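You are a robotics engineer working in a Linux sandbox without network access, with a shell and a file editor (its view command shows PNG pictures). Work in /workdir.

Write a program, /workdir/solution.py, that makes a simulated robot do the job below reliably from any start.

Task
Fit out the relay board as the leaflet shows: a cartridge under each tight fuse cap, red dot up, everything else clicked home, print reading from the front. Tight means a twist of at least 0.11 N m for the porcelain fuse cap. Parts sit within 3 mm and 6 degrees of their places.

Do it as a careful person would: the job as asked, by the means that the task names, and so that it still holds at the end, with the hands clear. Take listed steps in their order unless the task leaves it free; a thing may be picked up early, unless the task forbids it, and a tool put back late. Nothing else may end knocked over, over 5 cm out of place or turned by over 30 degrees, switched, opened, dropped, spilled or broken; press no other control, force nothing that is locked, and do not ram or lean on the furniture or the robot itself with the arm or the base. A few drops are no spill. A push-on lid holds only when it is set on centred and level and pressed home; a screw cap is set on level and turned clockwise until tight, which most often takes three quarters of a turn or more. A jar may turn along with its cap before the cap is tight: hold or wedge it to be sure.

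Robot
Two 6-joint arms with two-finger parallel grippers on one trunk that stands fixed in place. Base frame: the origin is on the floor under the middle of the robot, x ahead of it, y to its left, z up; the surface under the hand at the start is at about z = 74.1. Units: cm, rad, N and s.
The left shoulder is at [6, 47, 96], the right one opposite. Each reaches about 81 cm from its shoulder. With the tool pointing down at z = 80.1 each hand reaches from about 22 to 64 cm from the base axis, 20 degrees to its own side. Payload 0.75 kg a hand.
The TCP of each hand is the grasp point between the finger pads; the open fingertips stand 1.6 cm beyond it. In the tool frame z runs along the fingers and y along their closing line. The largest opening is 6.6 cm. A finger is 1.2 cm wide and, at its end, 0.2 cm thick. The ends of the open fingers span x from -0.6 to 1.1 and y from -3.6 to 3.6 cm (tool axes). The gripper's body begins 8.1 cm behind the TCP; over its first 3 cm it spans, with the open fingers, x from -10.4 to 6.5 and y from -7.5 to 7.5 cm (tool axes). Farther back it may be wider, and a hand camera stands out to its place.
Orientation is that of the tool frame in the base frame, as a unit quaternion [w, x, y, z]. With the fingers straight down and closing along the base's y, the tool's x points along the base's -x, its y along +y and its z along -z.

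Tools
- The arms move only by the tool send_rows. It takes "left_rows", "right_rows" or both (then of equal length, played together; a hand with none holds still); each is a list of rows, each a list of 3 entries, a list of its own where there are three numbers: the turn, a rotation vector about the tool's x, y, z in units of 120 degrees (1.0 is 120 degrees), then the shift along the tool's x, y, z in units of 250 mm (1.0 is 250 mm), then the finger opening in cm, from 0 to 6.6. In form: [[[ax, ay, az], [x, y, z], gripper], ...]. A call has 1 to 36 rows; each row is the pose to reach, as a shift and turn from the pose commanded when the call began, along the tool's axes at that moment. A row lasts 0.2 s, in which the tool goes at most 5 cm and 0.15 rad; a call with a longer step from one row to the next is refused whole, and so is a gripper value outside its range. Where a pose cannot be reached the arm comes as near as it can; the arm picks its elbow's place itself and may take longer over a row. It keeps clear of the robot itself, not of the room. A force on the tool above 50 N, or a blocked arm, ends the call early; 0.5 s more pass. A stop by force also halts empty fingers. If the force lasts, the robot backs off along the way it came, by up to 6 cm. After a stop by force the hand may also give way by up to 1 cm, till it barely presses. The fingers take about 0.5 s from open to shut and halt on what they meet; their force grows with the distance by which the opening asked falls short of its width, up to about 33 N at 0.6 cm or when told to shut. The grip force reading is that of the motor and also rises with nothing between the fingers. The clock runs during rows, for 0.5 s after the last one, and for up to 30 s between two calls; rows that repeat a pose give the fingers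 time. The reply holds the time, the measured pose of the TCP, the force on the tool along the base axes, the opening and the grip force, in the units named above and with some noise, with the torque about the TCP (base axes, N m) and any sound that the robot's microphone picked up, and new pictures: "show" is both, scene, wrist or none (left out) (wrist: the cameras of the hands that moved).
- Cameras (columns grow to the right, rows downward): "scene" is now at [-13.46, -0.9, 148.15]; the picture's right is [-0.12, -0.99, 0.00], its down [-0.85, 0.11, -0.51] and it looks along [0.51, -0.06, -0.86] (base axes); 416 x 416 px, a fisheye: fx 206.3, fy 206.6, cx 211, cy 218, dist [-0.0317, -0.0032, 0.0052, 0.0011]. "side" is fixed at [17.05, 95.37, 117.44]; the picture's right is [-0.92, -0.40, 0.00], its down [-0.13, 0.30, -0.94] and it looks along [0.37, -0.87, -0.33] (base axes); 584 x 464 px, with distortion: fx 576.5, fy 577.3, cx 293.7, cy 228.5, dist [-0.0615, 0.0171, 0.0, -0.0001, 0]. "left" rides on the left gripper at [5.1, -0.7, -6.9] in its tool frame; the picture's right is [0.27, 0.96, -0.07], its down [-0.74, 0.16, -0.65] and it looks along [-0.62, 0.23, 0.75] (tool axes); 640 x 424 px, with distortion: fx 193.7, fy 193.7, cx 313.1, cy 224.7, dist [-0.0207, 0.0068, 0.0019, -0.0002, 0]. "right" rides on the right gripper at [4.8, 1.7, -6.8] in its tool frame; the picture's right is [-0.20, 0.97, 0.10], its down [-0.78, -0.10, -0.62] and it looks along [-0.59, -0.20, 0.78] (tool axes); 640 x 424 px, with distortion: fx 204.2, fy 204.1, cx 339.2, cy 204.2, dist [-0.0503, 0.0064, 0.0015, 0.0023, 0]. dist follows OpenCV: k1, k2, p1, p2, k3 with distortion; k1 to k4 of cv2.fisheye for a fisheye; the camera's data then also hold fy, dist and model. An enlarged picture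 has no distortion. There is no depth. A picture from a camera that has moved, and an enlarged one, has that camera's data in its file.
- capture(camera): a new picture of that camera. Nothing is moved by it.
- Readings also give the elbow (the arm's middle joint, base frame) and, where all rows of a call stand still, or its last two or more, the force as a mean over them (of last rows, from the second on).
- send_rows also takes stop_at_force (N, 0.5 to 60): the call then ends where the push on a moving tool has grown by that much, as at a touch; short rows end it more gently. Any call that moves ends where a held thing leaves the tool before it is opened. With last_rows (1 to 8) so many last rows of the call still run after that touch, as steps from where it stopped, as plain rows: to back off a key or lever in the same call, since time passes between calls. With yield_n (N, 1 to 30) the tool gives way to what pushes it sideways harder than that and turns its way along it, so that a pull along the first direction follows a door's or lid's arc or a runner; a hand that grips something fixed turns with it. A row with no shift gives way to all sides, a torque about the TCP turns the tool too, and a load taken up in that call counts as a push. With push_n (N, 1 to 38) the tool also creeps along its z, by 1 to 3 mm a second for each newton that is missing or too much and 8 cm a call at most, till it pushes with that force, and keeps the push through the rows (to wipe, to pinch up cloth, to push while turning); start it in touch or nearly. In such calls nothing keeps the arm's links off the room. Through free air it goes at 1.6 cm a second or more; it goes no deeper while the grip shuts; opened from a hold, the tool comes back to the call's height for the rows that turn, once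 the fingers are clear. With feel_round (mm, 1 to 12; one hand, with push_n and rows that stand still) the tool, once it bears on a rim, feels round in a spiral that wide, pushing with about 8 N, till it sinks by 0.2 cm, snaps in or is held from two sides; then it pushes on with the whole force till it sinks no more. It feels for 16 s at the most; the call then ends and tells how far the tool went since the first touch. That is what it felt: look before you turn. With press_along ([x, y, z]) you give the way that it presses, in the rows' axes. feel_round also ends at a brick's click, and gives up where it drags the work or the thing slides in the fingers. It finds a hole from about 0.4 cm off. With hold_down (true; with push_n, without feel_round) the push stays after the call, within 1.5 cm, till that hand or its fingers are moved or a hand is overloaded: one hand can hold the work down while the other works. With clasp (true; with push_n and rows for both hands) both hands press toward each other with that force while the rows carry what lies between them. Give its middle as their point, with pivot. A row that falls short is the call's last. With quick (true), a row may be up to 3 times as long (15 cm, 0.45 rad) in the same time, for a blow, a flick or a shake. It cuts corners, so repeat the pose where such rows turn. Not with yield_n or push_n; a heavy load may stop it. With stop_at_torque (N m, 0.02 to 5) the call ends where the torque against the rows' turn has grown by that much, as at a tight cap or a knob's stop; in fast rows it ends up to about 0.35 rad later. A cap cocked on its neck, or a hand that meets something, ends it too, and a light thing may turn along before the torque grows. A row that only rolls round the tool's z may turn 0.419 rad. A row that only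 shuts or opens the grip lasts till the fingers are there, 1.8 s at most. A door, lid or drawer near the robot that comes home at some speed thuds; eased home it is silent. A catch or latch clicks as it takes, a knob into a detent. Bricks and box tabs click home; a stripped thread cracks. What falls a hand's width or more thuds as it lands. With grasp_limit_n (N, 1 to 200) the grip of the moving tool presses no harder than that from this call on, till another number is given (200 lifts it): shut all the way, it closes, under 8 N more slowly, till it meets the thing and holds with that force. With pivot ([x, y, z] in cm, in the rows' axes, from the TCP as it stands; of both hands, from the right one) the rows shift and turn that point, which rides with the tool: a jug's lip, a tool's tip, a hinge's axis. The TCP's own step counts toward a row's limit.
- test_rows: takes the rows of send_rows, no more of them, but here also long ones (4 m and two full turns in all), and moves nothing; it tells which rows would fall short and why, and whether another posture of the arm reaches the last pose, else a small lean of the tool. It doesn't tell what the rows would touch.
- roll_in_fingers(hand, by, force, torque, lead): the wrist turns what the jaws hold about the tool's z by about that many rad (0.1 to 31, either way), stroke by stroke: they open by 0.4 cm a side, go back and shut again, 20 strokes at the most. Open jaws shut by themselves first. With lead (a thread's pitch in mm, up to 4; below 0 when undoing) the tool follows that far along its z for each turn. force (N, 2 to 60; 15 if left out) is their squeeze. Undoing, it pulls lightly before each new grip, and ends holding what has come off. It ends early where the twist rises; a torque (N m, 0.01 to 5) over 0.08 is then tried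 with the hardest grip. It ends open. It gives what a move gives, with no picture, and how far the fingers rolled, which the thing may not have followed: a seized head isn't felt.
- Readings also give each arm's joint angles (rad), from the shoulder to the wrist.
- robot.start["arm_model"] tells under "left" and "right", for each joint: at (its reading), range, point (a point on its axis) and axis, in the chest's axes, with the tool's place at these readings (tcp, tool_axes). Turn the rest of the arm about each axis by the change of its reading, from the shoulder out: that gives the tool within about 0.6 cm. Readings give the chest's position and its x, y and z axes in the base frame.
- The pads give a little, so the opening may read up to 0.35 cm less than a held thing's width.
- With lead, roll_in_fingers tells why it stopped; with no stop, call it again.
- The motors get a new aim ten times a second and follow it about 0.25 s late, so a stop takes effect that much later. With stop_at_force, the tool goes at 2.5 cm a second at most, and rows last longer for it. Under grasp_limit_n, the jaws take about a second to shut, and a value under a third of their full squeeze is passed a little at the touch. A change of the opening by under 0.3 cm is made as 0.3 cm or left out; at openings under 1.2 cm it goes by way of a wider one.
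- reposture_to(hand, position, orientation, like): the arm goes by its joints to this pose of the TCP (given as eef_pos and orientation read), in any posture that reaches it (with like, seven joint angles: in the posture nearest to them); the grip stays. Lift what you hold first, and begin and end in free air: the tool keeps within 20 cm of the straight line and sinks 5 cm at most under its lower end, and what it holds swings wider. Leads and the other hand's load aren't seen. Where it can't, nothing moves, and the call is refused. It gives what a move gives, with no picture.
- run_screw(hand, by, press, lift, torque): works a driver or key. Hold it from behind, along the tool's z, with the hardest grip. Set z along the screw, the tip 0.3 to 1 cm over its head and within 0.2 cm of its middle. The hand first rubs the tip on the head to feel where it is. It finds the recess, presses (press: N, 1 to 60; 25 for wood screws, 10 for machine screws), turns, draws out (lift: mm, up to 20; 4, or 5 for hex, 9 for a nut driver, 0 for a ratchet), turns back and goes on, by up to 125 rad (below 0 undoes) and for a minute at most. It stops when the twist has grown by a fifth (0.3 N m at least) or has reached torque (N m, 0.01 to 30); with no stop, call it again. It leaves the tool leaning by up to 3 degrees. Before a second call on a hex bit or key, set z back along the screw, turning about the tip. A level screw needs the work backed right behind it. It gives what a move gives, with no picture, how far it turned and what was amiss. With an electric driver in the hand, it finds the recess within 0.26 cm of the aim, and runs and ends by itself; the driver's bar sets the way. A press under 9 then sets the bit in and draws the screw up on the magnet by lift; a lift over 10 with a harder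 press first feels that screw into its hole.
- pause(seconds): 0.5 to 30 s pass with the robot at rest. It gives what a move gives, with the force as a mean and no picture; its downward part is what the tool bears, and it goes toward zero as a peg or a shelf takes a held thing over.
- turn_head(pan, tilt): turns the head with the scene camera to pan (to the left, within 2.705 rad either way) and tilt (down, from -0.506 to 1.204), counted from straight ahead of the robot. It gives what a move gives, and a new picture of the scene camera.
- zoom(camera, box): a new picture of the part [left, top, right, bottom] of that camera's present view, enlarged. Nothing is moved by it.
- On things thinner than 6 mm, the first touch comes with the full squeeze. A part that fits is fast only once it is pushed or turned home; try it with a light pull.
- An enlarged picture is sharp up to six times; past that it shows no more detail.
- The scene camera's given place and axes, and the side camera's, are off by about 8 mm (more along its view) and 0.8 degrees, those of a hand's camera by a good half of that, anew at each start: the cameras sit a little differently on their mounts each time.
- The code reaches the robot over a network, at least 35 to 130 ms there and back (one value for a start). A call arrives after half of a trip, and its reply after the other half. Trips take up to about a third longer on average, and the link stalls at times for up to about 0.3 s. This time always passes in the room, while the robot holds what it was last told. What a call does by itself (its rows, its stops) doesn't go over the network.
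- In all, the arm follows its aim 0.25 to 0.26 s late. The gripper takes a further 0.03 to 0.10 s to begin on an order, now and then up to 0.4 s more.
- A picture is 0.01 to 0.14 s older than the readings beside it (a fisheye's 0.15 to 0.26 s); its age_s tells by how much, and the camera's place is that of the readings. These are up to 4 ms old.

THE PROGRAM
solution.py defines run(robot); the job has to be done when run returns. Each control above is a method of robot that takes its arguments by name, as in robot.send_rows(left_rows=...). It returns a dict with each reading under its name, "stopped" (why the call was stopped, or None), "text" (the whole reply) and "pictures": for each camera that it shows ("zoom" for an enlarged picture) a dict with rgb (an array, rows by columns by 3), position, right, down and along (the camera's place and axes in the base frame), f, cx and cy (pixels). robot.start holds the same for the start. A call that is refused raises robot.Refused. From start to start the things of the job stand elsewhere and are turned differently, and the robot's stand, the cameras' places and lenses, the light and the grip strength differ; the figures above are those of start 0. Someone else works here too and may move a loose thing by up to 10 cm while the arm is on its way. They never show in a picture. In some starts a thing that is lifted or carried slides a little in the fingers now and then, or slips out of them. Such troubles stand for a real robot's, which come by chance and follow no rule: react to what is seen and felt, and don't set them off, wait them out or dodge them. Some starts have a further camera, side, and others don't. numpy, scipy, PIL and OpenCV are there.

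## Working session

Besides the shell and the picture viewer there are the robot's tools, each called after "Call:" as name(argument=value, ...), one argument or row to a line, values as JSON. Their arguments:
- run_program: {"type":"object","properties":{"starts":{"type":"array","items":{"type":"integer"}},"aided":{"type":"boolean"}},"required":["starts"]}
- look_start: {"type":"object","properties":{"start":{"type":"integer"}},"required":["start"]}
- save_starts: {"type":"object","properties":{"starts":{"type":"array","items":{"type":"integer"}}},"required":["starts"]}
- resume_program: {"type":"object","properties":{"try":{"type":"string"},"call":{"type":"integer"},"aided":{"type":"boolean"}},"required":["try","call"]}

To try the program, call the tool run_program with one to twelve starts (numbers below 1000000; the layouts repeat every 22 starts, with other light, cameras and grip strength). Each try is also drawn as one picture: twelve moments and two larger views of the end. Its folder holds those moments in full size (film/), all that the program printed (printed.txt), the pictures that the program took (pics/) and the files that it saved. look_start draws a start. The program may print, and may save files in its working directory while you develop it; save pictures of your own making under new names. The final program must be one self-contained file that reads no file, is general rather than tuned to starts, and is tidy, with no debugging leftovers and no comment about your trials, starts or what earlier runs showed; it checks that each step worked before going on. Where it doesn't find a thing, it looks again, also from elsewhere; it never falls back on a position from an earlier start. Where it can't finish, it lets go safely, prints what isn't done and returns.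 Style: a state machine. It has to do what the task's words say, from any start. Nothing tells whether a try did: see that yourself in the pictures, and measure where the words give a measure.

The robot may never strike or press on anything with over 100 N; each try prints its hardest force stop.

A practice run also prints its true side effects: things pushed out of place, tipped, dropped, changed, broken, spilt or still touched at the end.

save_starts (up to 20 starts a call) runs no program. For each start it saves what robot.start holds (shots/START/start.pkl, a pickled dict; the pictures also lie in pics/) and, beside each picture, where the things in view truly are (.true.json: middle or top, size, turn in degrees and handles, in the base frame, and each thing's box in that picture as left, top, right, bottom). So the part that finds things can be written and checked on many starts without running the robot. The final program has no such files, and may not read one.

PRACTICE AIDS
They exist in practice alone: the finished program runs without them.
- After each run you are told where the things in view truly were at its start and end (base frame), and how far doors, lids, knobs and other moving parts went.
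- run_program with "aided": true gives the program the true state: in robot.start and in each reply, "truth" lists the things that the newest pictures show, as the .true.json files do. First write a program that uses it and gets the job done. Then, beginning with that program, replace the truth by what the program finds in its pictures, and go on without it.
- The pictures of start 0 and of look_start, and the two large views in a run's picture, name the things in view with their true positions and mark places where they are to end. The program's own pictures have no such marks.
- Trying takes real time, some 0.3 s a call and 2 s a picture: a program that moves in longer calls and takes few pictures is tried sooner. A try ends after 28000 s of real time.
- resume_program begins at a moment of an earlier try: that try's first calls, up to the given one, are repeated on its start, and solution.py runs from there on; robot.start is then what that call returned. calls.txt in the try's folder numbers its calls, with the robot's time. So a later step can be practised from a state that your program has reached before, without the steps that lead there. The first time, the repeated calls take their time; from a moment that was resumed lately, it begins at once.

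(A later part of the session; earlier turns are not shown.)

View /workdir/tmp/m.png

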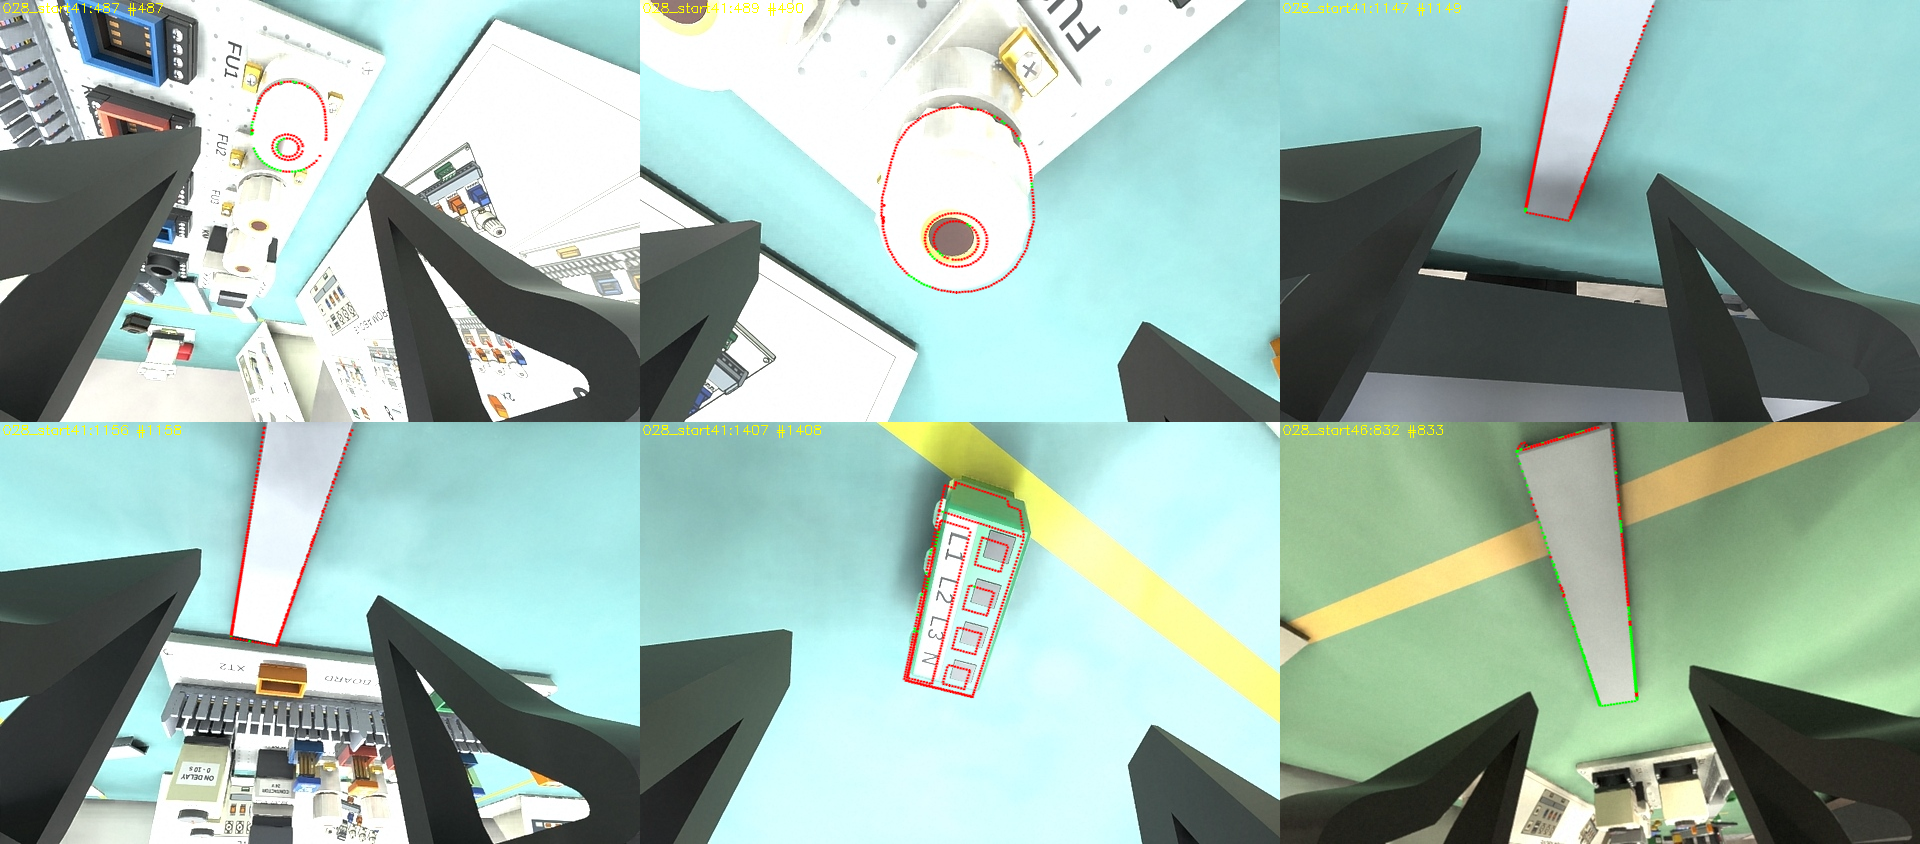

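```bash
cd /workdir && cat src/d*
```

```text
# --------------------------------------------------------------------------- pictures

NEAR = 1.5
FAINT = 80  # The light may reverse a contrast that is weaker than this.
OPPONENT = np.array([[1 / 3, 1 / 3, 1 / 3], [1, -1, 0], [0.5, 0.5, -1]], np.float32)


class View:
    """A picture without distortion, and the pose of the camera that took it."""

    def __init__(self, rgb, focal, centre, camera):
        self.rgb, self.focal, self.centre, self.camera = rgb.astype(np.float32), focal, np.array(centre), camera
        self.size = np.array(rgb.shape[1::-1])

    @classmethod
    def of(cls, picture):
        centre = picture["cx"] - 0.5, picture["cy"] - 0.5
        return cls(np.asarray(picture["rgb"]), picture["f"], centre, camera_pose(picture))

    def project(self, points):
        return points[..., :2] / np.maximum(points[..., 2:], 1e-3) * self.focal + self.centre

    def pixels(self, points):
        return self.project(apply(inv(self.camera), points))

    def grid(self):
        return np.stack(np.meshgrid(*map(np.arange, self.size)), -1)

    def rays(self, pixels):
        flat = (np.asarray(pixels) - self.centre) / self.focal
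        return np.concatenate([flat, np.ones_like(flat[..., :1])], -1)

    def onto(self, pixels, point):
        """Where the rays of these pixels reach the height of a point."""
        rays = self.rays(pixels) @ self.camera[:3, :3].T
        return self.camera[:3, 3] + rays * (point[2] - self.camera[2, 3]) / np.minimum(rays[..., 2:], -1e-3)

    def towards(self, point, density, radius):
        """The picture of a camera turned to a point: `density` pixels a cm, `radius` cm around the point."""
        along = point - self.camera[:3, 3]
        right = unit(np.cross(self.camera[:3, 1], along))
        camera = self.camera.copy()
        camera[:3, :3] = np.stack([right, np.cross(unit(along), right), unit(along)], 1)
        half, focal = int(radius * density), density * norm(along)
        grid = np.stack(np.meshgrid(*[np.arange(-half, half + 1) / focal] * 2, 1.0), -1)[:, :, 0]
        smooth = cv2.GaussianBlur(self.rgb, (0, 0), np.clip(0.4 * self.focal / focal, 0.1, 4))
        return View(sample(smooth, self.pixels(apply(camera, grid))), focal, (half, half), camera)

    def inside(self, pixels, margin=0):
        return ((pixels >= margin) & (pixels <= self.size - 1 - margin)).all(-1)

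    def reduced(self, factor):
        width, height = self.size // factor
        rgb = cv2.resize(self.rgb[:height * factor, :width * factor], (width, height), interpolation=cv2.INTER_AREA)
        return View(rgb, self.focal / factor, (self.centre + 0.5) / factor - 0.5, self.camera)

    def mat_colour(self):
        pixels = self.rgb[::4, ::4].reshape(-1, 3)
        red, green, blue = np.log(pixels.T + 12)
        greenness = (green - red) * (green > blue - 0.1) * (pixels[:, 1] > 50)
        mat = pixels[greenness > max(0.5 * np.percentile(greenness, 88), 0.05)]
        return np.median(mat, 0) if len(mat) > 0.05 * len(pixels) else np.array(MAT, np.float32)

    def off_mat(self):
        """Which pixels have another hue than the mat."""
        hue, mat = (np.diff(np.log(rgb + 12)) for rgb in (self.rgb, self.mat_colour))
        return norm(hue - mat, axis=2) > 0.5 * norm(mat)


def from_above(views, table, density=4):
    """Joins pictures from one viewpoint into one that is square to the table."""
    camera = pose(views[0].camera[:3, 3], (np.pi, 0, 0))
    grid = np.stack(np.meshgrid(np.arange(20, 88, 1 / density), np.arange(64, -52, -1 / density), table), -1)[:, :, 0]
    rgb, least = np.full(grid.shape, best_view(views, grid.mean((0, 1))).mat_colour), np.full(grid.shape[:2], 0.5)
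    for view in views:
        pixels = view.pixels(grid)
        outward = np.abs(pixels / view.size - 0.5).max(-1)
        rgb[outward < least] = sample(cv2.GaussianBlur(view.rgb, (0, 0), 1.2), pixels)[outward < least]
        least = np.minimum(least, outward)
    return View(rgb, density * (camera[2, 3] - table), (camera[:2, 3] - grid[0, 0, :2]) * [density, -density], camera)


def best_view(views, point):
    return min(views, key=lambda view: np.abs(view.pixels(point) / view.size - 0.5).max())


def camera_pose(picture):
    axes = np.stack([picture["right"], picture["down"], picture["along"]], 1)
    return pose(picture["position"], Rotation.from_matrix(axes).as_rotvec())


def sample(image, pixels):
    return cv2.remap(image, pixels.astype(np.float32), None, cv2.INTER_LINEAR, borderMode=cv2.BORDER_REPLICATE)


def clip_near(polygon):
    """The part of a polygon that lies in front of the camera."""
    kept = []
    for a, b in zip(polygon, np.roll(polygon, -1, 0)):
        if a[2] >= NEAR:
            kept.append(a)
        if (a[2] >= NEAR) != (b[2] >= NEAR):
            kept.append(a + (b - a) * (NEAR - a[2]) / (b[2] - a[2]))
    return np.array(kept)


class Drawing:
    """What a view should show of some shapes: colour, nearness (1 / depth) and the owner of each pixel."""

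    def __init__(self, view, things):
        width, height = view.size
        self.nearness = np.zeros((height, width), np.float32)
        faces = np.zeros((height, width), np.int32)
        palette, owners = [view.mat_colour[None]], [-1]
        across = ((np.arange(width) - view.centre[0]) / view.focal).astype(np.float32)
        down = ((np.arange(height) - view.centre[1]) / view.focal).astype(np.float32)[:, None]
        for owner, (shape, place) in enumerate(things):
            place = inv(view.camera) @ place
            points = apply(place, shape.points)
            normals = shape.normals @ place[:3, :3].T
            offsets = (normals * points[shape.anchors]).sum(1)
            pixels = view.project(points)
            low = np.minimum.reduceat(np.c_[pixels, points[:, 2]][shape.corners], shape.starts)
            high = np.maximum.reduceat(np.c_[pixels, points[:, 2]][shape.corners], shape.starts)
            shown = ((offsets < -1e-3) & (high[:, 2] > NEAR) & (high[:, :2] > 0).all(1)
                     & (low[:, :2] < view.size - 1).all(1))
            boxes = np.c_[np.clip(low[:, :2], 0, view.size), np.clip(high[:, :2] + 2, 0, view.size)].astype(int)
            for index in np.flatnonzero(shown):
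                face = shape.faces[index]
                outline = pixels[face] if low[index, 2] >= NEAR else view.project(clip_near(points[face]))
                x0, y0, x1, y1 = boxes[index].tolist()
                cover = np.zeros((y1 - y0, x1 - x0), np.uint8)
                cv2.fillConvexPoly(cover, ((outline - (x0, y0)) * 16).astype(np.int32), 1, shift=4)
                a, b, c = (normals[index] / offsets[index]).tolist()
                nearness = np.minimum(a * across[x0:x1] + (b * down[y0:y1] + c), 1 / max(float(low[index, 2]), NEAR))
                front = (nearness > self.nearness[y0:y1, x0:x1]) & cover.view(bool)
                np.copyto(self.nearness[y0:y1, x0:x1], nearness, where=front)
                faces[y0:y1, x0:x1][front] = len(owners) + index
            light = 0.58 + 0.42 * np.clip(normals @ view.camera[2, :3], -0.4, 1)
            palette.append(shape.colours * light[:, None])
            owners += [owner] * len(shape.faces)
        self.rgb = np.concatenate(palette).astype(np.float32)[faces]
        self.owner = np.array(owners)[faces]


# --------------------------------------------------------------------------- fitting shapes to pictures

class Clues:
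    """Points of a shape, a direction in the picture for each, and where along it the picture may show them."""

    def __init__(self, view, points, normals, found):
        self.view, self.points, self.normals, self.found = view, points, normals, found

    def misses(self, place):
        """Pixels from each point to its nearest candidate."""
        gaps = self.found - (self.view.pixels(apply(place, self.points)) * self.normals).sum(1)[:, None]
        return gaps[np.arange(len(gaps)), np.abs(gaps).argmin(1)]

    def slopes(self, place):
        """How the points move along their directions with a small change of the pose."""
        place = inv(self.view.camera) @ place
        seen = apply(place, self.points)
        pull = np.c_[self.normals, -(self.normals * seen[:, :2]).sum(1) / seen[:, 2]] * (self.view.focal / seen[:, 2:])
        pull = pull @ place[:3, :3]
        return np.c_[pull, np.cross(self.points, pull)]


class Outline:
    """Points on the visible edges of a shape, with the change of colour expected across each."""

    def __init__(self, view, shape, place, others=(), step=5.0):
        drawing = Drawing(view, [(shape, place), *others])
        place = inv(view.camera) @ place
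        points = apply(place, shape.points)
        facing = ((shape.normals @ place[:3, :3].T) * points[shape.anchors]).sum(1) < 0
        left, right = facing[shape.sides].T
        edges = np.flatnonzero((left != right) | (left & shape.marked))
        ends = points[shape.edges[edges]]
        length = norm(ends[:, 1] - ends[:, 0], axis=1) * view.focal / np.maximum(ends[:, :, 2].mean(1), 5.0)
        length = np.minimum(length, norm(np.diff(view.project(ends), axis=1)[:, 0], axis=1))
        total = np.r_[0, np.cumsum(length)]
        marks = np.arange(step / 2, total[-1], step)
        which = np.searchsorted(total, marks, side="right") - 1
        share = ((marks - total[which]) / length[which])[:, None]
        start, along = ends[which, 0], ends[which, 1] - ends[which, 0]
        spots = start + share * along
        pixels = view.project(spots)
        normals = unit(view.project(spots + 1e-3 * along) - pixels)[:, ::-1] * [1, -1]
        keep = np.flatnonzero(view.inside(pixels, 5) & (spots[:, 2] > NEAR))

        def beside(image, distance):
            column, row = np.rint(pixels[keep] + distance * normals[keep]).astype(int).T
            return image[row, column]

        nearness = 1 / spots[keep, 2] * (1 + 1.5 / view.focal)
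        unhidden = np.minimum.reduce([beside(drawing.nearness, d) for d in (-1.2, 0, 1.2)]) <= nearness
        foreign = cv2.dilate(np.where(drawing.owner > 0, drawing.nearness, 0), np.ones((7, 7)))
        contrast = (beside(drawing.rgb, 1.8) - beside(drawing.rgb, -1.8)) @ OPPONENT.T
        usable = unhidden & (beside(foreign, 0) < nearness) & (norm(contrast, axis=1) > 18)
        keep = keep[usable]
        self.view, self.contrast = view, contrast[usable]
        self.points, self.normals = apply(inv(place), spots[keep]), normals[keep]
        self.edge, self.share = edges[which[keep]], share[keep]

    def search(self, place, reach):
        """The three likeliest edges of the picture within `reach` pixels of each point."""
        if not len(self.points):
            return Clues(self.view, self.points, self.normals, np.zeros((0, 3)))
        pixels = self.view.pixels(apply(place, self.points))
        steps = np.arange(-reach - 2, reach + 3)
        lines = pixels[:, None] + steps[:, None] * self.normals[:, None]
        sideways = self.normals[:, None, ::-1] * [1, -1]
        profile = sum(sample(self.view.rgb, lines + k * sideways) for k in (-1.2, 0, 1.2)) @ OPPONENT.T / 3
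        change = profile[:, 2:] - profile[:, :-2]
        strength = norm(change, axis=2)
        likeness = (unit(change) * unit(self.contrast)[:, None]).sum(2)[:, 1:-1]
        likeness = np.where(norm(self.contrast, axis=1)[:, None] < FAINT, np.maximum(likeness, -0.6 * likeness), likeness)
        before, here, after = strength[:, :-2], strength[:, 1:-1], strength[:, 2:]
        least = np.maximum(7, 0.12 * norm(self.contrast, axis=1))[:, None]
        merit = here * likeness * ((here >= before) & (here > after) & (here > least) & (likeness > 0.3))
        offset = steps[2:-2] + 0.5 * (after - before) / np.maximum(2 * here - before - after, 1e-3)
        best = np.argsort(-merit, axis=1)[:, :3]
        merit, offset = np.take_along_axis(merit, best, 1), np.take_along_axis(offset, best, 1)
        offset[merit <= 0.4 * merit[:, :1]] = 1e4
        return Clues(self.view, self.points, self.normals, offset + (pixels * self.normals).sum(1)[:, None])


def adjust(clues, place, guess, doubt, widths):
    """Robust least squares for a pose, held to `guess` by the covariance `doubt`."""
    belief = inv(doubt)
    for width in widths:
        misses = np.concatenate([c.misses(place) for c in clues])
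        slopes = np.concatenate([c.slopes(place) for c in clues])
        weights = np.maximum(1 - (misses / (2.5 * width)) ** 2, 0) ** 2 / (2 * width) ** 2
        weighted = slopes.T * weights
        step = np.linalg.solve(weighted @ slopes + belief, weighted @ misses - belief @ to_vector(inv(guess) @ place))
        place = place @ from_vector(step)
    return place


def match_patches(view, shape, place, guess, doubt, others, half, reach):
    """Brings a large shape near its pose by finding patches of its drawing in the picture."""
    drawing = Drawing(view, [(shape, place), *others])
    drawn, real = (cv2.GaussianBlur(image @ OPPONENT.T, (0, 0), 0.8) for image in (drawing.rgb, view.rgb))
    real = cv2.copyMakeBorder(real, *[reach] * 4, cv2.BORDER_REPLICATE)
    points, found = [], []
    for x, y in itertools.product(*(range(half, side - half, half) for side in view.size)):
        window = np.s_[y - half:y + half + 1, x - half:x + half + 1]
        if drawing.owner[y, x] or (drawing.owner[window] > 0).mean() > 0.25 or norm(drawn[window].std((0, 1))) < 18:
            continue
        area = real[y - half:y + half + 2 * reach + 1, x - half:x + half + 2 * reach + 1]
        _, score, _, at = cv2.minMaxLoc(cv2.matchTemplate(area, drawn[window], cv2.TM_CCOEFF_NORMED))
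        if score > 0.5:
            points.append(view.rays((x, y)) / drawing.nearness[y, x])
            found.append((x + at[0] - reach, y + at[1] - reach))
    if len(points) < 6:
        return place
    clues = Clues(view, np.repeat(apply(inv(place) @ view.camera, points), 2, 0), np.tile(np.eye(2), (len(points), 1)),
                  np.reshape(found, (-1, 1)))
    return adjust([clues], place, guess, doubt, np.geomspace(reach, 1.0, 12))


def tint(colour):
    return colour[..., 1:] / (colour[..., :1] + 20)


def likeness_map(view, shape, place, ignore, backdrop):
    """How well the shape's drawing matches the picture when it is moved off the middle to each pixel."""
    extent = np.abs(view.pixels(apply(place, shape.points)) - view.centre).max(0)
    half = np.minimum(extent.astype(int) + 3, view.size // 2 - 1)
    size = 2 * half + 1
    fine = View(np.broadcast_to(view.mat_colour, (2 * size[1], 2 * size[0], 3)), 2 * view.focal, 2 * half + 0.5,
                view.camera)
    drawing = Drawing(fine, [(shape, place), *backdrop])
    drawn = cv2.GaussianBlur(cv2.resize(drawing.rgb, size, interpolation=cv2.INTER_AREA), (0, 0), 0.6) @ OPPONENT.T
    body = cv2.resize((drawing.owner == 0).astype(np.float32), size, interpolation=cv2.INTER_AREA)
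    weight = cv2.dilate(body, np.ones((5, 5)))
    weight /= max(weight.sum(), 1)
    colour, valid = (drawn * weight[..., None]).sum((0, 1)), 1 - ignore.astype(np.float32)
    drawn, real = (np.moveaxis(image - colour, 2, 0) for image in (drawn, view.rgb @ OPPONENT.T))
    room = [fft.next_fast_len(side, True) for side in valid.shape]
    drawn, real = (fft.rfft2(np.array([mask, (image ** 2).sum(0) * mask, *image * mask], np.float32), room)
                   for image, mask in ((drawn, weight), (real, valid)))
    sums = fft.irfft2([*real * drawn[0].conj(), *real[0] * drawn[1:].conj(), (real[2:] * drawn[2:].conj()).sum(0)], room)
    sums = np.roll(sums, half[::-1], (1, 2))[:, :view.size[1], :view.size[0]]
    seen, real_sum, drawn_sum = np.maximum(sums[0], 1e-3), sums[2:5], sums[6:9]
    real_spread, drawn_spread, shared = (total - (one * other).sum(0) / seen for total, one, other in (
        (sums[1], real_sum, real_sum), (sums[5], drawn_sum, drawn_sum), (sums[9], real_sum, drawn_sum)))
    product = np.maximum(real_spread, 0.3 * drawn_spread) * drawn_spread
    off_colour = np.maximum(norm(tint(colour + np.moveaxis(real_sum / seen, 0, 2)) - tint(colour), axis=2) - 0.3, 0)
    return (shared / np.sqrt(np.maximum(product, 1.0)) - 1.5 * off_colour) * np.minimum(seen / 0.6, 1)


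def close_up(view, point, density, radius, others):
    """A view turned to a point, and which of its pixels are outside the picture or show something in front."""
    near = view.towards(point, density, radius)
    hidden = ~view.inside(view.pixels(apply(near.camera, near.rays(near.grid()))))
    return near, hidden | (Drawing(near, others).nearness > density / near.focal) if len(others) else hidden


def locate(view, shape, place, reach, yaws, others=(), density=8.0, most=1):
    """Searches `reach` cm around a pose, at its height: (score, pose) of the best matches."""
    middle = apply(place, shape.middle)
    near, ignore = close_up(view, middle, density, reach + shape.radius + 0.5, others)
    places = [shape.turned(place, z=yaw) for yaw in yaws]
    maps = np.array([likeness_map(near, shape, turned, ignore, others if reach < 0.5 else ()) for turned in places])
    moves = near.onto(near.grid(), middle) - middle
    scores = np.where(norm(moves, axis=2) <= reach, maps.max(0), -9)
    matches = []
    for _ in range(most):
        at = np.unravel_index(scores.argmax(), scores.shape)
        matches.append((float(scores[at]), shift(*moves[at]) @ places[maps[:, at[0], at[1]].argmax()]))
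        scores[norm(moves - moves[at], axis=2) < 2.0] = -9
    return matches


def fit_edges(views, shape, place, guess, doubt, others=(), reaches=(10, 4)):
    """Fits a shape's edges to pictures from one viewpoint: its pose and the share of its edges that show."""
    for reach in reaches:
        outlines = [Outline(view, shape, place, others) for view in views]
        for near in (reach, max(reach // 2, 2)):
            clues = [outline.search(place, near) for outline in outlines]
            place = adjust(clues, place, guess, doubt, np.geomspace(near / 2, max(near / 6, 0.5), 5))
    misses = np.concatenate([c.misses(place) for c in clues])
    return place, (np.abs(misses) < 1.0).sum() / max(len(misses), 30)


def slide_to_ends(view, shape, place, others):
    """A bar's long edges do not tell where its ends are: shifts it to where its plain top begins and ends."""
    step, half, tolerance = 0.04, shape.high[0], 0.3
    lengths = np.arange(-half - 4, half + 4, step)
    grid = np.stack(np.meshgrid(lengths, np.linspace(-0.7, 0.7, 9) * shape.high[1], shape.high[2]), -1)[:, :, 0]
    seen = apply(inv(view.camera) @ place, grid)
    pixels = view.project(seen)
    along = unit(np.gradient(pixels, axis=1))
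    shown = view.inside(pixels, 3) & (seen[..., 2] > NEAR)
    shown &= sample(cv2.dilate(Drawing(view, others).nearness, np.ones((7, 7))), pixels) * (seen[..., 2] - 1) < 1
    smooth = cv2.GaussianBlur(view.rgb, (0, 0), 0.8)
    change = norm(sample(smooth, pixels + along) - sample(smooth, pixels - along), axis=2) * shown
    strength = np.log(np.maximum(np.median(change, 0) / 9, 1))
    strength *= (strength >= np.roll(strength, 1)) & (strength > np.roll(strength, -1))

    def merit(middle):
        ends = [(strength * (1 - ((lengths - end) / tolerance) ** 2)).max() for end in (middle - half, middle + half)]
        return sum(ends) - 2 * strength[np.abs(lengths - middle) < half - tolerance].sum() - 0.1 * abs(middle)

    return place @ shift(max(np.arange(-3.6, 3.61, step), key=merit))
```

```bash
cd /workdir && cat dev/lib.py | head -70; sed -n 1,30p src/c_models.py; cat > tmp/g1.py <<'E'
"""gain of real vs drawn colours against mat brightness, in inspect views"""
import sys,glob,re;sys.path.insert(0,'dev')
from lib import *
S=module('h');rows=[]
for run in sorted(os.path.basename(p) for p in glob.glob('runs/028_*')+glob.glob('runs/025_*')):
    L=open(f'runs/{run}/log.txt').read();ns=[int(x) for x in re.findall(r'#(\d+) t\d+ r\d+ take',L)]
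    for d in snaps(run,S):
        if hasattr(d,'view') and d.n in ns and d.cur is not None:
            b=bench_of(d,S);v=d.get().reduced(2);p=b.parts[d.cur]
            dr=S.Drawing(v,[p.thing,(S.fingers_shape(d.width),d.tool)]);m=cv2.erode((dr.owner==0).view(np.uint8),np.ones((7,7)))>0
            if m.sum()<100: continue
            f=cv2.erode((dr.owner==1).view(np.uint8),np.ones((7,7)))>0
            rows.append((run,p.kind.name,d.tool[1,3],v.mat_colour,np.median(v.rgb[m].mean(1)/dr.rgb[m].mean(1))))
pickle.dump(rows,open('tmp/g1.pkl','wb'))
for k in sorted({r[1] for r in rows}):
    R=[r for r in rows if r[1]==k];x=np.log([r[3].mean() for r in R]);y=np.log([r[4] for r in R]);c=np.polyfit(x-np.log(140),y,1)
    print(k,len(R),'gain pct',np.exp(np.percentile(y,[2,25,50,75,98])).round(2),'slope %.2f at140 %.2f res %.2f (raw %.2f)'%(c[0],np.exp(c[1]),np.std(y-np.polyval(c,x-np.log(140))),y.std()))
print(np.percentile([r[3].mean() for r in rows],[0,2,25,50,75,98,100]))
E
python tmp/g1.py
```

```text
import os;os.environ['OPENBLAS_NUM_THREADS']='1'
"""dev loader: builds the sources with tunable numbers"""
import re,glob,sys,types,numpy as np,json,cv2,pickle,time,os
PAT=re.compile(r'(?<![\w])_\((-?[\d.]+)\)')
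def source(upto='z'):
    return ''.join(open(f).read() for f in sorted(glob.glob('/workdir/src/*.py')) if os.path.basename(f)[0]<=upto)
def plain(src): return PAT.sub(r'\1',src)
def module(upto='z'):
    m=types.ModuleType('S');sys.modules['S']=m;src=plain(source(upto));open('/workdir/tmp/_S.py','w').write(src)
    exec(compile(src,'/workdir/tmp/_S.py','exec'),m.__dict__);return m
class Tun:
    def __init__(s,S):
        s.S=S;s.text=open('/workdir/src/c_models.py').read()
        ms=list(PAT.finditer(s.text));s.v=np.array([float(m.group(1)) for m in ms])
        s.line=[s.text[:m.start()].count('\n')+1 for m in ms]
        k=iter(range(9999));s.code=compile(PAT.sub(lambda m:'_V[%d]'%next(k),s.text),'models','exec')
    def make(s,expr,v=None,scale=1.):
        g=dict(s.S.__dict__);g['_V']=s.v if v is None else v;exec(s.code,g);return eval(expr,g).finish(scale)
    def jac(s,expr):
        p0=s.make(expr).points;J={}
        for i in range(len(s.v)):
            v=s.v.copy();v[i]+=1e-3
            g=dict(s.S.__dict__);g['_V']=v;exec(s.code,g);d=(np.array(eval(expr,g).points)-p0)/1e-3
            if abs(d).max()>1e-6:J[i]=d
        return J
    def save(s):
        k=iter(range(9999));open('/workdir/src/c_models.py','w').write(PAT.sub(lambda m:'_(%s)'%(round(float(s.v[next(k)]),3)+0.0),s.text))
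def load(f):
    c=json.load(open(f[:-4]+'.json'))
    c={k:(np.array(v) if isinstance(v,list) else v) for k,v in c.items()}
    c['rgb']=cv2.imread(f)[...,::-1].copy();c['file']=f
    return c
def groups(run,S):
    """views grouped by camera pose"""
    G=[]
    for f in sorted(glob.glob(f'/workdir/runs/{run}/pics/*.png'),key=lambda f:int(os.path.basename(f).split('_')[0])):
        c=load(f)
        if c.get('model')=='fisheye': continue
        if c.get('model')=='radial':
            K=np.array([[c['f'],0,c['cx']-.5],[0,c['fy'],c['cy']-.5],[0,0,1]]);I=K.copy();I[1,1]=c['f']
            c['rgb']=cv2.remap(c['rgb'],*cv2.initUndistortRectifyMap(K,c['dist'].astype(float),None,I,c['rgb'].shape[1::-1],cv2.CV_32FC1),cv2.INTER_CUBIC,borderMode=cv2.BORDER_REPLICATE)
        v=S.View.of(c);v.given=v.camera.copy();v.name=run[:3]+'/'+os.path.basename(f)[:-4]
        for g in G[::-1][:1]+[g for g in G if 'side' in g[0].name]:
            if 'zoom' in f and np.linalg.norm(g[0].given[:3,3]-v.given[:3,3])<0.3: g.append(v);break
        else: G.append([v])
    return G
def overlay(S,view,things,k=1,others=()):
    im=cv2.resize(view.rgb.clip(0,255).astype(np.uint8),None,fx=k,fy=k,interpolation=cv2.INTER_CUBIC)
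    for shape,T in things:
        o=S.Outline(view,shape,T,others,step=3./min(k,1.5));m=o.search(T,3).misses(T)
        for p,e in zip(view.pixels(S.apply(T,o.points)),m):
            cv2.circle(im,tuple((((p+.5)*k-.5)*16).astype(int).tolist()),10,(0,255,0) if abs(e)<1 else (255,0,0),-1,cv2.LINE_AA,4)
    cv2.putText(im,getattr(view,'name',''),(2,12),0,0.45,(255,255,0),1)
    return im
def mont(ims,cols,out='/workdir/tmp/m.png'):
    h=max(i.shape[0] for i in ims);w=max(i.shape[1] for i in ims)
    M=np.zeros((h*((len(ims)+cols-1)//cols),w*cols,3),np.uint8)
    for k,i in enumerate(ims): M[k//cols*h:k//cols*h+i.shape[0],k%cols*w:k%cols*w+i.shape[1]]=np.clip(i,0,255)
    cv2.imwrite(out,M[...,::-1])
np.set_printoptions(precision=2,suppress=True,linewidth=170)
AB={'auxiliary contact block':'aux','blue plug-in relay':'B','orange plug-in relay':'O','duct cover':'duct','fuse cartridge':'ca','green terminal block':'gT','orange terminal block':'oT','plug-in timer':'T','porcelain fuse cap':'cap'}
def truth0(s):
    th={}
    for f in glob.glob(f'/workdir/shots/{s}/pics/*.true.json'):
        for t in json.load(open(f))['things']: th[(t['name'],tuple(t['centre']))]=t
    return list(th.values())
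def snaps(run,S):
    out=[]
    for d in pickle.load(open(f'/workdir/runs/{run}/snap.pkl','rb')):
        d=types.SimpleNamespace(**d);un=lambda v:S.View(cv2.imdecode(v[0],1),*v[1:])


# --------------------------------------------------------------------------- the kit, at its nominal size
# Every thing has x to the right, y away from the reader and z up.

MAT = (105, 175, 150)
WHITE, PORCELAIN, PLATE, CREAM = (240, 240, 235), (235, 235, 222), (200, 205, 202), (225, 222, 195)
BLACK, SLATE, GREY, STEEL = (58, 60, 60), (88, 92, 98), (165, 175, 188), (200, 205, 205)
BLUE, NAVY, RED, BRASS = (62, 92, 190), (55, 100, 165), (200, 65, 75), (200, 170, 50)
ORANGE, RUST, COPPER, GREEN, SMOKE = (235, 140, 55), (215, 115, 75), (190, 95, 45), (55, 140, 80), (90, 105, 60)

PLATE_HEIGHT = _(1.2)
PLATE_SIZE = (32.0, 25.0)
FUSE_SEATS = [(-13.0 + 6.0 * i, 8.0) for i in range(3)]
RELAY_SEATS = [(-13.0 + 5.4 * i, -0.5) for i in range(4)]
TIMER_SEATS = [(12.5, 8.0), (12.5, -0.5)]
CONTACTOR_SEAT = (5.5, 8.0)
TERMINAL_SEATS = [(-8.0, -10.6), (7.0, -10.6)]
THREAD_LENGTH, THREAD_TURNS = 1.3, 3.6
DUCT_Y, DUCT_LENGTH = -6.6, 15.0
COVER_SEATS = [(side * DUCT_LENGTH / 2, DUCT_Y) for side in (-1, 1)]


def add_screws(shape, at, pitch, y, z, radius, colour=STEEL):
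    for i, side in itertools.product(range(4), (-1, 1)):
        shape.loft([disc(radius, z, 8)], colour, (at[0] + (i - 1.5) * pitch, at[1] + side * y))


def add_collar(shape, at, width, depth, low, high, rim, wall, floor, colour):
    """A socket's rectangular collar with its lead-in."""
blue relay 42 gain pct [0.66 0.81 0.91 1.01 1.5 ] slope 0.76 at140 0.97 res 0.14 (raw 0.19)
contact block 38 gain pct [0.54 0.73 0.78 0.93 1.29] slope 0.98 at140 0.96 res 0.13 (raw 0.21)
duct cover 56 gain pct [0.59 0.77 0.88 1.   1.13] slope 0.66 at140 0.94 res 0.11 (raw 0.16)
fuse cap 63 gain pct [0.73 0.85 0.92 0.99 1.39] slope 0.53 at140 0.95 res 0.11 (raw 0.14)
fuse cartridge 60 gain pct [0.58 0.66 0.76 0.83 1.27] slope 0.62 at140 0.78 res 0.15 (raw 0.19)
green terminal block 31 gain pct [0.68 0.94 1.12 1.24 1.71] slope 1.25 at140 1.20 res 0.16 (raw 0.24)
orange relay 44 gain pct [0.7  0.84 0.94 1.05 1.45] slope 0.68 at140 0.98 res 0.10 (raw 0.16)
orange terminal block 22 gain pct [0.63 0.72 0.85 0.93 1.35] slope 0.91 at140 0.91 res 0.14 (raw 0.21)
timer 55 gain pct [0.58 0.87 0.95 1.03 1.25] slope 0.67 at140 1.01 res 0.14 (raw 0.20)
[ 69.    86.43 114.88 127.5  139.98 205.17 231.25]
```

```bash
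cd /workdir && grep -n "def look" -A14 src/e_arm.py; sed -n 70,100p dev/lib.py; cat dev/ed.py; cat > tmp/g2.py <<'E'
"""scores of stored hand views: g2.py OUT PART(0/1)"""
import sys,glob,re;sys.path.insert(0,'dev')
from lib import *
S=module('h');rows={}
runs=['028_start41','028_start46','028_start37','028_start38','028_start45','028_start44','028_start35','028_start42','025_start22','025_start30','028_start39','028_start40']
for run in runs[int(sys.argv[2])::2]:
    L=open(f'runs/{run}/log.txt').read();st=[(int(n),s) for n,s in re.findall(r'#(\d+) t\d+ r\d+ (\w+)',L)]
    take={n for n,s in st if s=='take'};ver={st[i+1][0] for i,(n,s) in enumerate(st[:-1]) if s=='verify'};car={st[i+1][0] for i,(n,s) in enumerate(st[:-1]) if s=='carry' and st[i+1][1]=='align'}
    mat={}
    for d in snaps(run,S):
        if not hasattr(d,'view'): continue
        v=d.get();key=round(float(np.linalg.norm((S.inv(d.tool)@v.camera)[:3,1]*[1,3,7])),1)
        if hasattr(v,'usual_mat'): v.usual_mat=mat.get(key,v.usual_mat);mat[key]=v.mat_colour
        if d.cur is None or not(d.n in take or d.n in ver or d.n in car or d.n+1 in ver): continue
        b=bench_of(d,S);p=b.parts[d.cur];sh=p.kind.shape;F=(S.fingers_shape(d.width),d.tool);o=[F,*b.scene(p)]
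        w=v if p.kind.is_slender else v.reduced(2)
        if d.n in take: r='insp',S.recognise(v,p.kind,p.place,2,o)[0]
        elif d.n in ver: r='ver',S.fit_edges([w],sh,p.place,p.place,S.spread((0.1,0.1,0.2),(0.4,0.4,1.5)),o,(8,4))[1]
        elif d.n in car: P=d.tool@d.hold;r='hold',S.fit_edges([w],sh,P,P,S.spread(0.1,1),o,(6,3))[1]
        else: r='board',S.fit_edges([v],b.board_shape,b.board,b.board,S.spread(.25,.8,S.inv(b.board)@d.tool),[F,*b.things()],(8,3))[1]
        rows[run,d.n]=(r[0],p.kind.name,r[1],v.mat_colour.mean())
pickle.dump(rows,open(f'tmp/g2_{sys.argv[1]}{sys.argv[2]}.pkl','wb'))
E
cat > tmp/g3.py <<'E'
import sys,pickle,numpy as np
R=[{**pickle.load(open(f'tmp/g2_{a}0.pkl','rb')),**pickle.load(open(f'tmp/g2_{a}1.pkl','rb'))} for a in sys.argv[1:]]
for t in('insp','ver','hold','board'):
    for k in sorted({r[1] for r in R[0].values()}) if t!='board' else ['']:
        print(t,k[:14].ljust(14),*[np.percentile([r[2] for r in X.values() if r[0]==t and k in r[1]],[0,5,25,50]).round(2) for X in R])
E
time (python tmp/g2.py a 0 & python tmp/g2.py a 1; wait); python tmp/g3.py a
```

```text
222:    def look(self, point=None, radius=None):
223-        """The hand camera's picture: all of it, or `radius` cm around a point."""
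224-        camera = self.tool @ self.eye
225-        middle, half = np.array([self.lens["cx"], self.lens["cy"]]), np.inf
226-        if point is not None:
227-            x, y, z = apply(inv(camera), point)
228-            density = self.lens["f"] / max(z, NEAR)
229-            middle, half = middle + np.array([x, y]) * density, radius * density
230-        view = View.of(self.robot.zoom(camera=self.name, box=zoom_box(self.lens, middle, half))["pictures"]["zoom"])
231-        view.camera = camera @ inv(self.chain(self.joints)[0] @ self.told_eye) @ view.camera
232-        return view
233-
234-    def fingers(self):
235-        return fingers_shape(self.width), self.tool
        d=types.SimpleNamespace(**d);un=lambda v:S.View(cv2.imdecode(v[0],1),*v[1:])
        d.get=(lambda d=d:un(d.view)) if hasattr(d,'view') else (lambda d=d:[un(v) for v in d.tiles]);out.append(d)
    return out
_B={}
def bench_of(d,S):
    if d.scale not in _B: _B[d.scale]=S.Bench();_B[d.scale].resize(d.scale)
    b=_B[d.scale];b.board=d.board;b.parts=[S.Part(b.kinds[k],P,s) for k,P,s in d.parts];return b
def crop(im,w,h): H,W=im.shape[:2];return im[max(H//2-h//2,0):H//2+h//2,max(W//2-w//2,0):W//2+w//2]
def job_at(run,n,S=None):
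    """the Job as it was at the last state line <= n (module incl. debug layer)"""
    m=types.ModuleType('S');sys.modules['S']=m;src=plain(source())+'\n'+open('/workdir/dev/dbg.py').read().replace("open('log.txt','a').write(LOG[-1]+'\\n')","print(LOG[-1])")
    open('/workdir/tmp/_D.py','w').write(src);exec(compile(src,'/workdir/tmp/_D.py','exec'),m.__dict__)
    st=pickle.load(open(f'/workdir/runs/{run}/states.pkl','rb'));n=max(k for k in st if k<=n)
    robot=types.SimpleNamespace(start=pickle.load(open(f'/workdir/shots/{int(run.split("start")[1])%22}/start.pkl','rb')))
    j=m.Job(robot);j.state=m.restore(j,st[n],st.get(-1)).__name__;return m,j
"""tiny patch helper: ed(file, old, new)"""
def ed(f,old,new):
    import glob
    f=glob.glob(f'/workdir/src/{f}_*.py')[0] if len(f)==1 else f
    s=open(f).read();assert s.count(old)==1,(f,s.count(old),old[:60]);open(f,'w').write(s.replace(old,new))
def edfun(f,name,new):
    """replace a whole def (or class) by name"""
    import glob,ast
    f=glob.glob(f'/workdir/src/{f}_*.py')[0] if len(f)==1 else f
    s=open(f).read();n=[x for x in ast.walk(ast.parse(s)) if getattr(x,'name',None)==name and isinstance(x,(ast.FunctionDef,ast.ClassDef))];assert len(n)==1,(name,len(n))
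    L=s.split('\n');a=min([n[0].lineno]+[d.lineno for d in n[0].decorator_list]);L[a-1:n[0].end_lineno]=new.strip('\n').split('\n');open(f,'w').write('\n'.join(L))
insp blue relay     [1.14 1.38 1.49 1.52]
insp contact block  [1.33 1.42 1.51 1.56]
insp duct cover     [1.25 1.36 1.46 1.56]
insp fuse cap       [1.4  1.49 1.67 1.71]
insp fuse cartridge [1.39 1.44 1.6  1.68]
insp green terminal [1.21 1.39 1.57 1.63]
insp orange relay   [1.27 1.4  1.56 1.61]
insp orange termina [1.34 1.53 1.68 1.79]
insp timer          [1.16 1.44 1.61 1.7 ]
ver blue relay     [0.56 0.57 0.66 0.69]
ver contact block  [0.52 0.58 0.67 0.7 ]
ver duct cover     [0.76 0.84 0.88 0.9 ]
ver fuse cap       [0.3  0.65 0.72 0.77]
ver fuse cartridge [0.67 0.71 0.8  0.84]
ver green terminal [0.7  0.7  0.79 0.84]
ver orange relay   [0.58 0.58 0.61 0.67]
ver orange termina [0.71 0.72 0.76 0.81]
ver timer          [0.5  0.56 0.72 0.75]
hold blue relay     [0.38 0.5  0.6  0.63]
hold contact block  [0.37 0.51 0.67 0.69]
hold duct cover     [0.53 0.55 0.76 0.86]
hold fuse cap       [0.26 0.61 0.69 0.72]
hold fuse cartridge [0.54 0.62 0.7  0.72]
hold green terminal [0.77 0.78 0.82 0.84]
hold orange relay   [0.31 0.55 0.65 0.69]
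hold orange termina [0.18 0.49 0.8  0.83]
hold timer          [0.64 0.65 0.68 0.71]
board                [0.48 0.58 0.69 0.72]
real	0m43.451s
user	1m24.609s
sys	0m0.918s
```

```bash
cd /workdir && python - <<'E'
import sys;sys.path.insert(0,'dev')
from ed import *
ed('d','''    def __init__(self, rgb, focal, centre, camera):
        self.rgb, self.focal, self.centre, self.camera = rgb.astype(np.float32), focal, np.array(centre), camera
        self.size = np.array(rgb.shape[1::-1])
''','''    def __init__(self, rgb, focal, centre, camera, usual_mat=MAT):
        self.rgb, self.focal, self.centre, self.camera = rgb.astype(np.float32), focal, np.array(centre), camera
        self.size, self.usual_mat = np.array(rgb.shape[1::-1]), np.array(usual_mat, np.float32)
''')
ed('d','''    def of(cls, picture):
        centre = picture["cx"] - 0.5, picture["cy"] - 0.5
        return cls(np.asarray(picture["rgb"]), picture["f"], centre, camera_pose(picture))''','''    def of(cls, picture, usual_mat=MAT):
        centre = picture["cx"] - 0.5, picture["cy"] - 0.5
        return cls(np.asarray(picture["rgb"]), picture["f"], centre, camera_pose(picture), usual_mat)''')
ed('d','focal, (half, half), camera)','focal, (half, half), camera, self.mat_colour)')
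ed('d','/ factor - 0.5, self.camera)','/ factor - 0.5, self.camera, self.mat_colour)')
ed('d','''else np.array(MAT, np.float32)
''','''else self.usual_mat

    @property
    def exposure(self):
        return (self.mat_colour.mean() / np.mean(MAT)) ** 0.8
''')
ed('d','palette.append(shape.colours * light[:, None])','palette.append(np.minimum(shape.colours * light[:, None] * view.exposure, 255))')
ed('d','''    fine = View(np.broadcast_to(view.mat_colour, (2 * size[1], 2 * size[0], 3)), 2 * view.focal, 2 * half + 0.5,
                view.camera)''','''    fine = View(np.zeros((2 * size[1], 2 * size[0], 3)), 2 * view.focal, 2 * half + 0.5, view.camera, view.mat_colour)''')
ed('e','''        view = View.of(self.robot.zoom(camera=self.name, box=zoom_box(self.lens, middle, half))["pictures"]["zoom"])
''','''        reply = self.robot.zoom(camera=self.name, box=zoom_box(self.lens, middle, half))
        view = View.of(reply["pictures"]["zoom"], self.mat_colour)
        self.mat_colour = view.mat_colour
''')
E
grep -n "class Arm" -A22 src/e_arm.py; time (python tmp/g2.py b 0 & python tmp/g2.py b 1; wait); python tmp/g3.py a b
```

```text
42:class Arm:
43-    """One arm. Its `joints` are the motors' readings; `offsets`, `lean` and `eye` turn them into true poses."""
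44-
45-    def __init__(self, robot, name):
46-        self.robot, self.name, self.side = robot, name, 1 if name == "left" else -1
47-        self.shoulder = SHOULDER * [1, self.side, 1]
48-        self.lens = robot.start["pictures"][name]
49-        self.offsets, self.lean, self.trim = np.zeros(6), np.eye(4), np.zeros((2, 6))
50-        self.opening, self.sounds = OPEN, ""
51-        self.read(robot.start)
52-        self.eye = self.told_eye = inv(self.tool) @ camera_pose(self.lens)
53-        self.lose_aim()
54-
55-    def chain(self, angles):
56-        """The tool's pose at these angles, and a point on each joint's axis and its direction."""
57-        place, points, axes = pose(self.shoulder), [], []
58-        for angle, axis, link in zip(angles, JOINT_AXES, LINKS):
59-            points.append(place[:3, 3])
60-            axes.append(place[:3, axis])
61-            place = place @ pose(turn=np.eye(3)[axis] * angle) @ link
62-        return place, np.array(points), np.array(axes)
63-
64-    def forward(self, joints):
insp blue relay     [1.14 1.38 1.49 1.52] [1.18 1.37 1.49 1.53]
insp contact block  [1.33 1.42 1.51 1.56] [1.36 1.41 1.5  1.55]
insp duct cover     [1.25 1.36 1.46 1.56] [1.26 1.36 1.45 1.56]
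insp fuse cap       [1.4  1.49 1.67 1.71] [1.53 1.6  1.66 1.7 ]
insp fuse cartridge [1.39 1.44 1.6  1.68] [1.43 1.55 1.62 1.69]
insp green terminal [1.21 1.39 1.57 1.63] [1.3  1.42 1.56 1.62]
insp orange relay   [1.27 1.4  1.56 1.61] [1.26 1.47 1.56 1.61]
insp orange termina [1.34 1.53 1.68 1.79] [1.49 1.57 1.68 1.77]
insp timer          [1.16 1.44 1.61 1.7 ] [1.3  1.39 1.6  1.67]
ver blue relay     [0.56 0.57 0.66 0.69] [0.56 0.58 0.65 0.7 ]
ver contact block  [0.52 0.58 0.67 0.7 ] [0.51 0.59 0.66 0.71]
ver duct cover     [0.76 0.84 0.88 0.9 ] [0.76 0.84 0.88 0.91]
ver fuse cap       [0.3  0.65 0.72 0.77] [0.39 0.7  0.73 0.78]
ver fuse cartridge [0.67 0.71 0.8  0.84] [0.64 0.74 0.81 0.84]
ver green terminal [0.7  0.7  0.79 0.84] [0.7  0.7  0.8  0.84]
ver orange relay   [0.58 0.58 0.61 0.67] [0.58 0.59 0.65 0.68]
ver orange termina [0.71 0.72 0.76 0.81] [0.71 0.72 0.76 0.85]
ver timer          [0.5  0.56 0.72 0.75] [0.53 0.57 0.73 0.75]
hold blue relay     [0.38 0.5  0.6  0.63] [0.38 0.49 0.6  0.63]
hold contact block  [0.37 0.51 0.67 0.69] [0.42 0.54 0.67 0.69]
hold duct cover     [0.53 0.55 0.76 0.86] [0.58 0.66 0.76 0.86]
hold fuse cap       [0.26 0.61 0.69 0.72] [0.24 0.6  0.67 0.7 ]
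hold fuse cartridge [0.54 0.62 0.7  0.72] [0.22 0.64 0.69 0.72]
hold green terminal [0.77 0.78 0.82 0.84] [0.75 0.79 0.84 0.85]
hold orange relay   [0.31 0.55 0.65 0.69] [0.33 0.58 0.65 0.69]
hold orange termina [0.18 0.49 0.8  0.83] [0.18 0.51 0.81 0.84]
hold timer          [0.64 0.65 0.68 0.71] [0.42 0.64 0.68 0.7 ]
board                [0.48 0.58 0.69 0.72] [0.5  0.62 0.69 0.72]
real	0m45.068s
user	1m27.227s
sys	0m0.909s
```

```bash
cd /workdir && python - <<'E'
import sys;sys.path.insert(0,'dev')
from ed import *
ed('e','''        self.opening, self.sounds = OPEN, ""
''','''        self.opening, self.sounds, self.mat_colour = OPEN, "", MAT
''')
from lib import *
R=[{**pickle.load(open(f'tmp/g2_{a}0.pkl','rb')),**pickle.load(open(f'tmp/g2_{a}1.pkl','rb'))} for a in 'ab']
for k in R[0]:
    if R[1][k][2]<R[0][k][2]-0.1 or R[1][k][2]<0.45: print(k,R[0][k],R[1][k][2:])
S=module('h')
for d in snaps('028_start41',S):
    if d.n in(490,1149,1158,1168,1408) and hasattr(d,'view'):
        b=bench_of(d,S);p=b.parts[d.cur];v=d.get();o=[(S.fingers_shape(d.width),d.tool),*b.scene(p)]
        print(d.n,v.mat_colour,v.exposure,S.recognise(v,p.kind,p.place,2,o)[0],S.confirm([v],p.kind.shape,p.place,o,.25)[0])
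E
```

```text
('028_start41', 113) ('hold', 'fuse cartridge', np.float64(0.5730994152046783), np.float32(225.66667)) (np.float64(0.22448979591836735), np.float32(225.66667))
('028_start41', 488) ('ver', 'fuse cap', np.float64(0.30097087378640774), np.float32(239.0)) (np.float64(0.3870967741935484), np.float32(239.0))
('028_start41', 719) ('hold', 'contact block', np.float64(0.36893203883495146), np.float32(100.333336)) (np.float64(0.4246575342465753), np.float32(100.333336))
('028_start37', 548) ('hold', 'timer', np.float64(0.6524390243902439), np.float32(100.333336)) (np.float64(0.4240506329113924), np.float32(100.333336))
('028_start45', 461) ('insp', 'timer', np.float64(1.5882841827822667), np.float32(115.333336)) (np.float64(1.4002466634208082), np.float32(115.333336))
('028_start35', 721) ('hold', 'orange relay', np.float64(0.3088803088803089), np.float32(114.666664)) (np.float64(0.3333333333333333), np.float32(114.666664))
('025_start22', 157) ('hold', 'fuse cap', np.float64(0.25806451612903225), np.float32(125.333336)) (np.float64(0.24166666666666667), np.float32(125.333336))
('025_start22', 632) ('hold', 'blue relay', np.float64(0.38046272493573263), np.float32(143.33333)) (np.float64(0.3756476683937824), np.float32(118.333336))
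('025_start22', 854) ('hold', 'orange terminal block', np.float64(0.18181818181818182), np.float32(55.666668)) (np.float64(0.18461538461538463), np.float32(55.666668))
('028_start39', 54) ('insp', 'fuse cartridge', np.float64(1.790210421312423), np.float32(195.33333)) (np.float64(1.6261743221964156), np.float32(195.33333))
('028_start39', 130) ('insp', 'fuse cartridge', np.float64(1.7571471678583246), np.float32(178.66667)) (np.float64(1.563287804001256), np.float32(178.66667))
('028_start39', 141) ('hold', 'fuse cartridge', np.float64(0.8), np.float32(175.33333)) (np.float64(0.675), np.float32(175.33333))
('025_start30', 389) ('insp', 'fuse cap', np.float64(1.7115495981172075), np.float32(94.0)) (np.float64(1.6094143903532694), np.float32(94.0))
('025_start30', 519) ('insp', 'timer', np.float64(1.7727489584733633), np.float32(86.0)) (np.float64(1.6724312103400796), np.float32(86.0))
('025_start30', 804) ('insp', 'duct cover', np.float64(1.7236481600029525), np.float32(96.666664)) (np.float64(1.5947996504971238), np.float32(96.666664))
490 [178. 242. 241.] 1.410543211334785 1.3080191945100759 1.3521302143732705
1149 [152. 214. 213.] 1.268726720300895 1.3935099980804357 1.417241949102153
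1158 [170. 233. 232.] 1.3659796334184953 1.6425922807605788 1.6081277455192016
1168 [169. 231. 230.] 1.3573682145040165 1.6149550610118442 1.5492159363835358
1408 [198. 254. 253.] 1.4851712348936847 1.1764501786300903 1.1845254812432433
```

```bash
cd /workdir && python tmp/v1.py 3 028_start41:113 028_start37:548 025_start22:854 025_start22:157 028_start35:721 028_start41:488
```

```text
028_start41:113 1.039942331793466 [640 422]
028_start37:548 0.9528825921474053 [640 422]
025_start22:854 1.0063466220355237 [640 422]
025_start22:157 1.0063466220355237 [640 422]
028_start35:721 0.9734888352443952 [640 422]
028_start41:488 1.039942331793466 [640 422]
```

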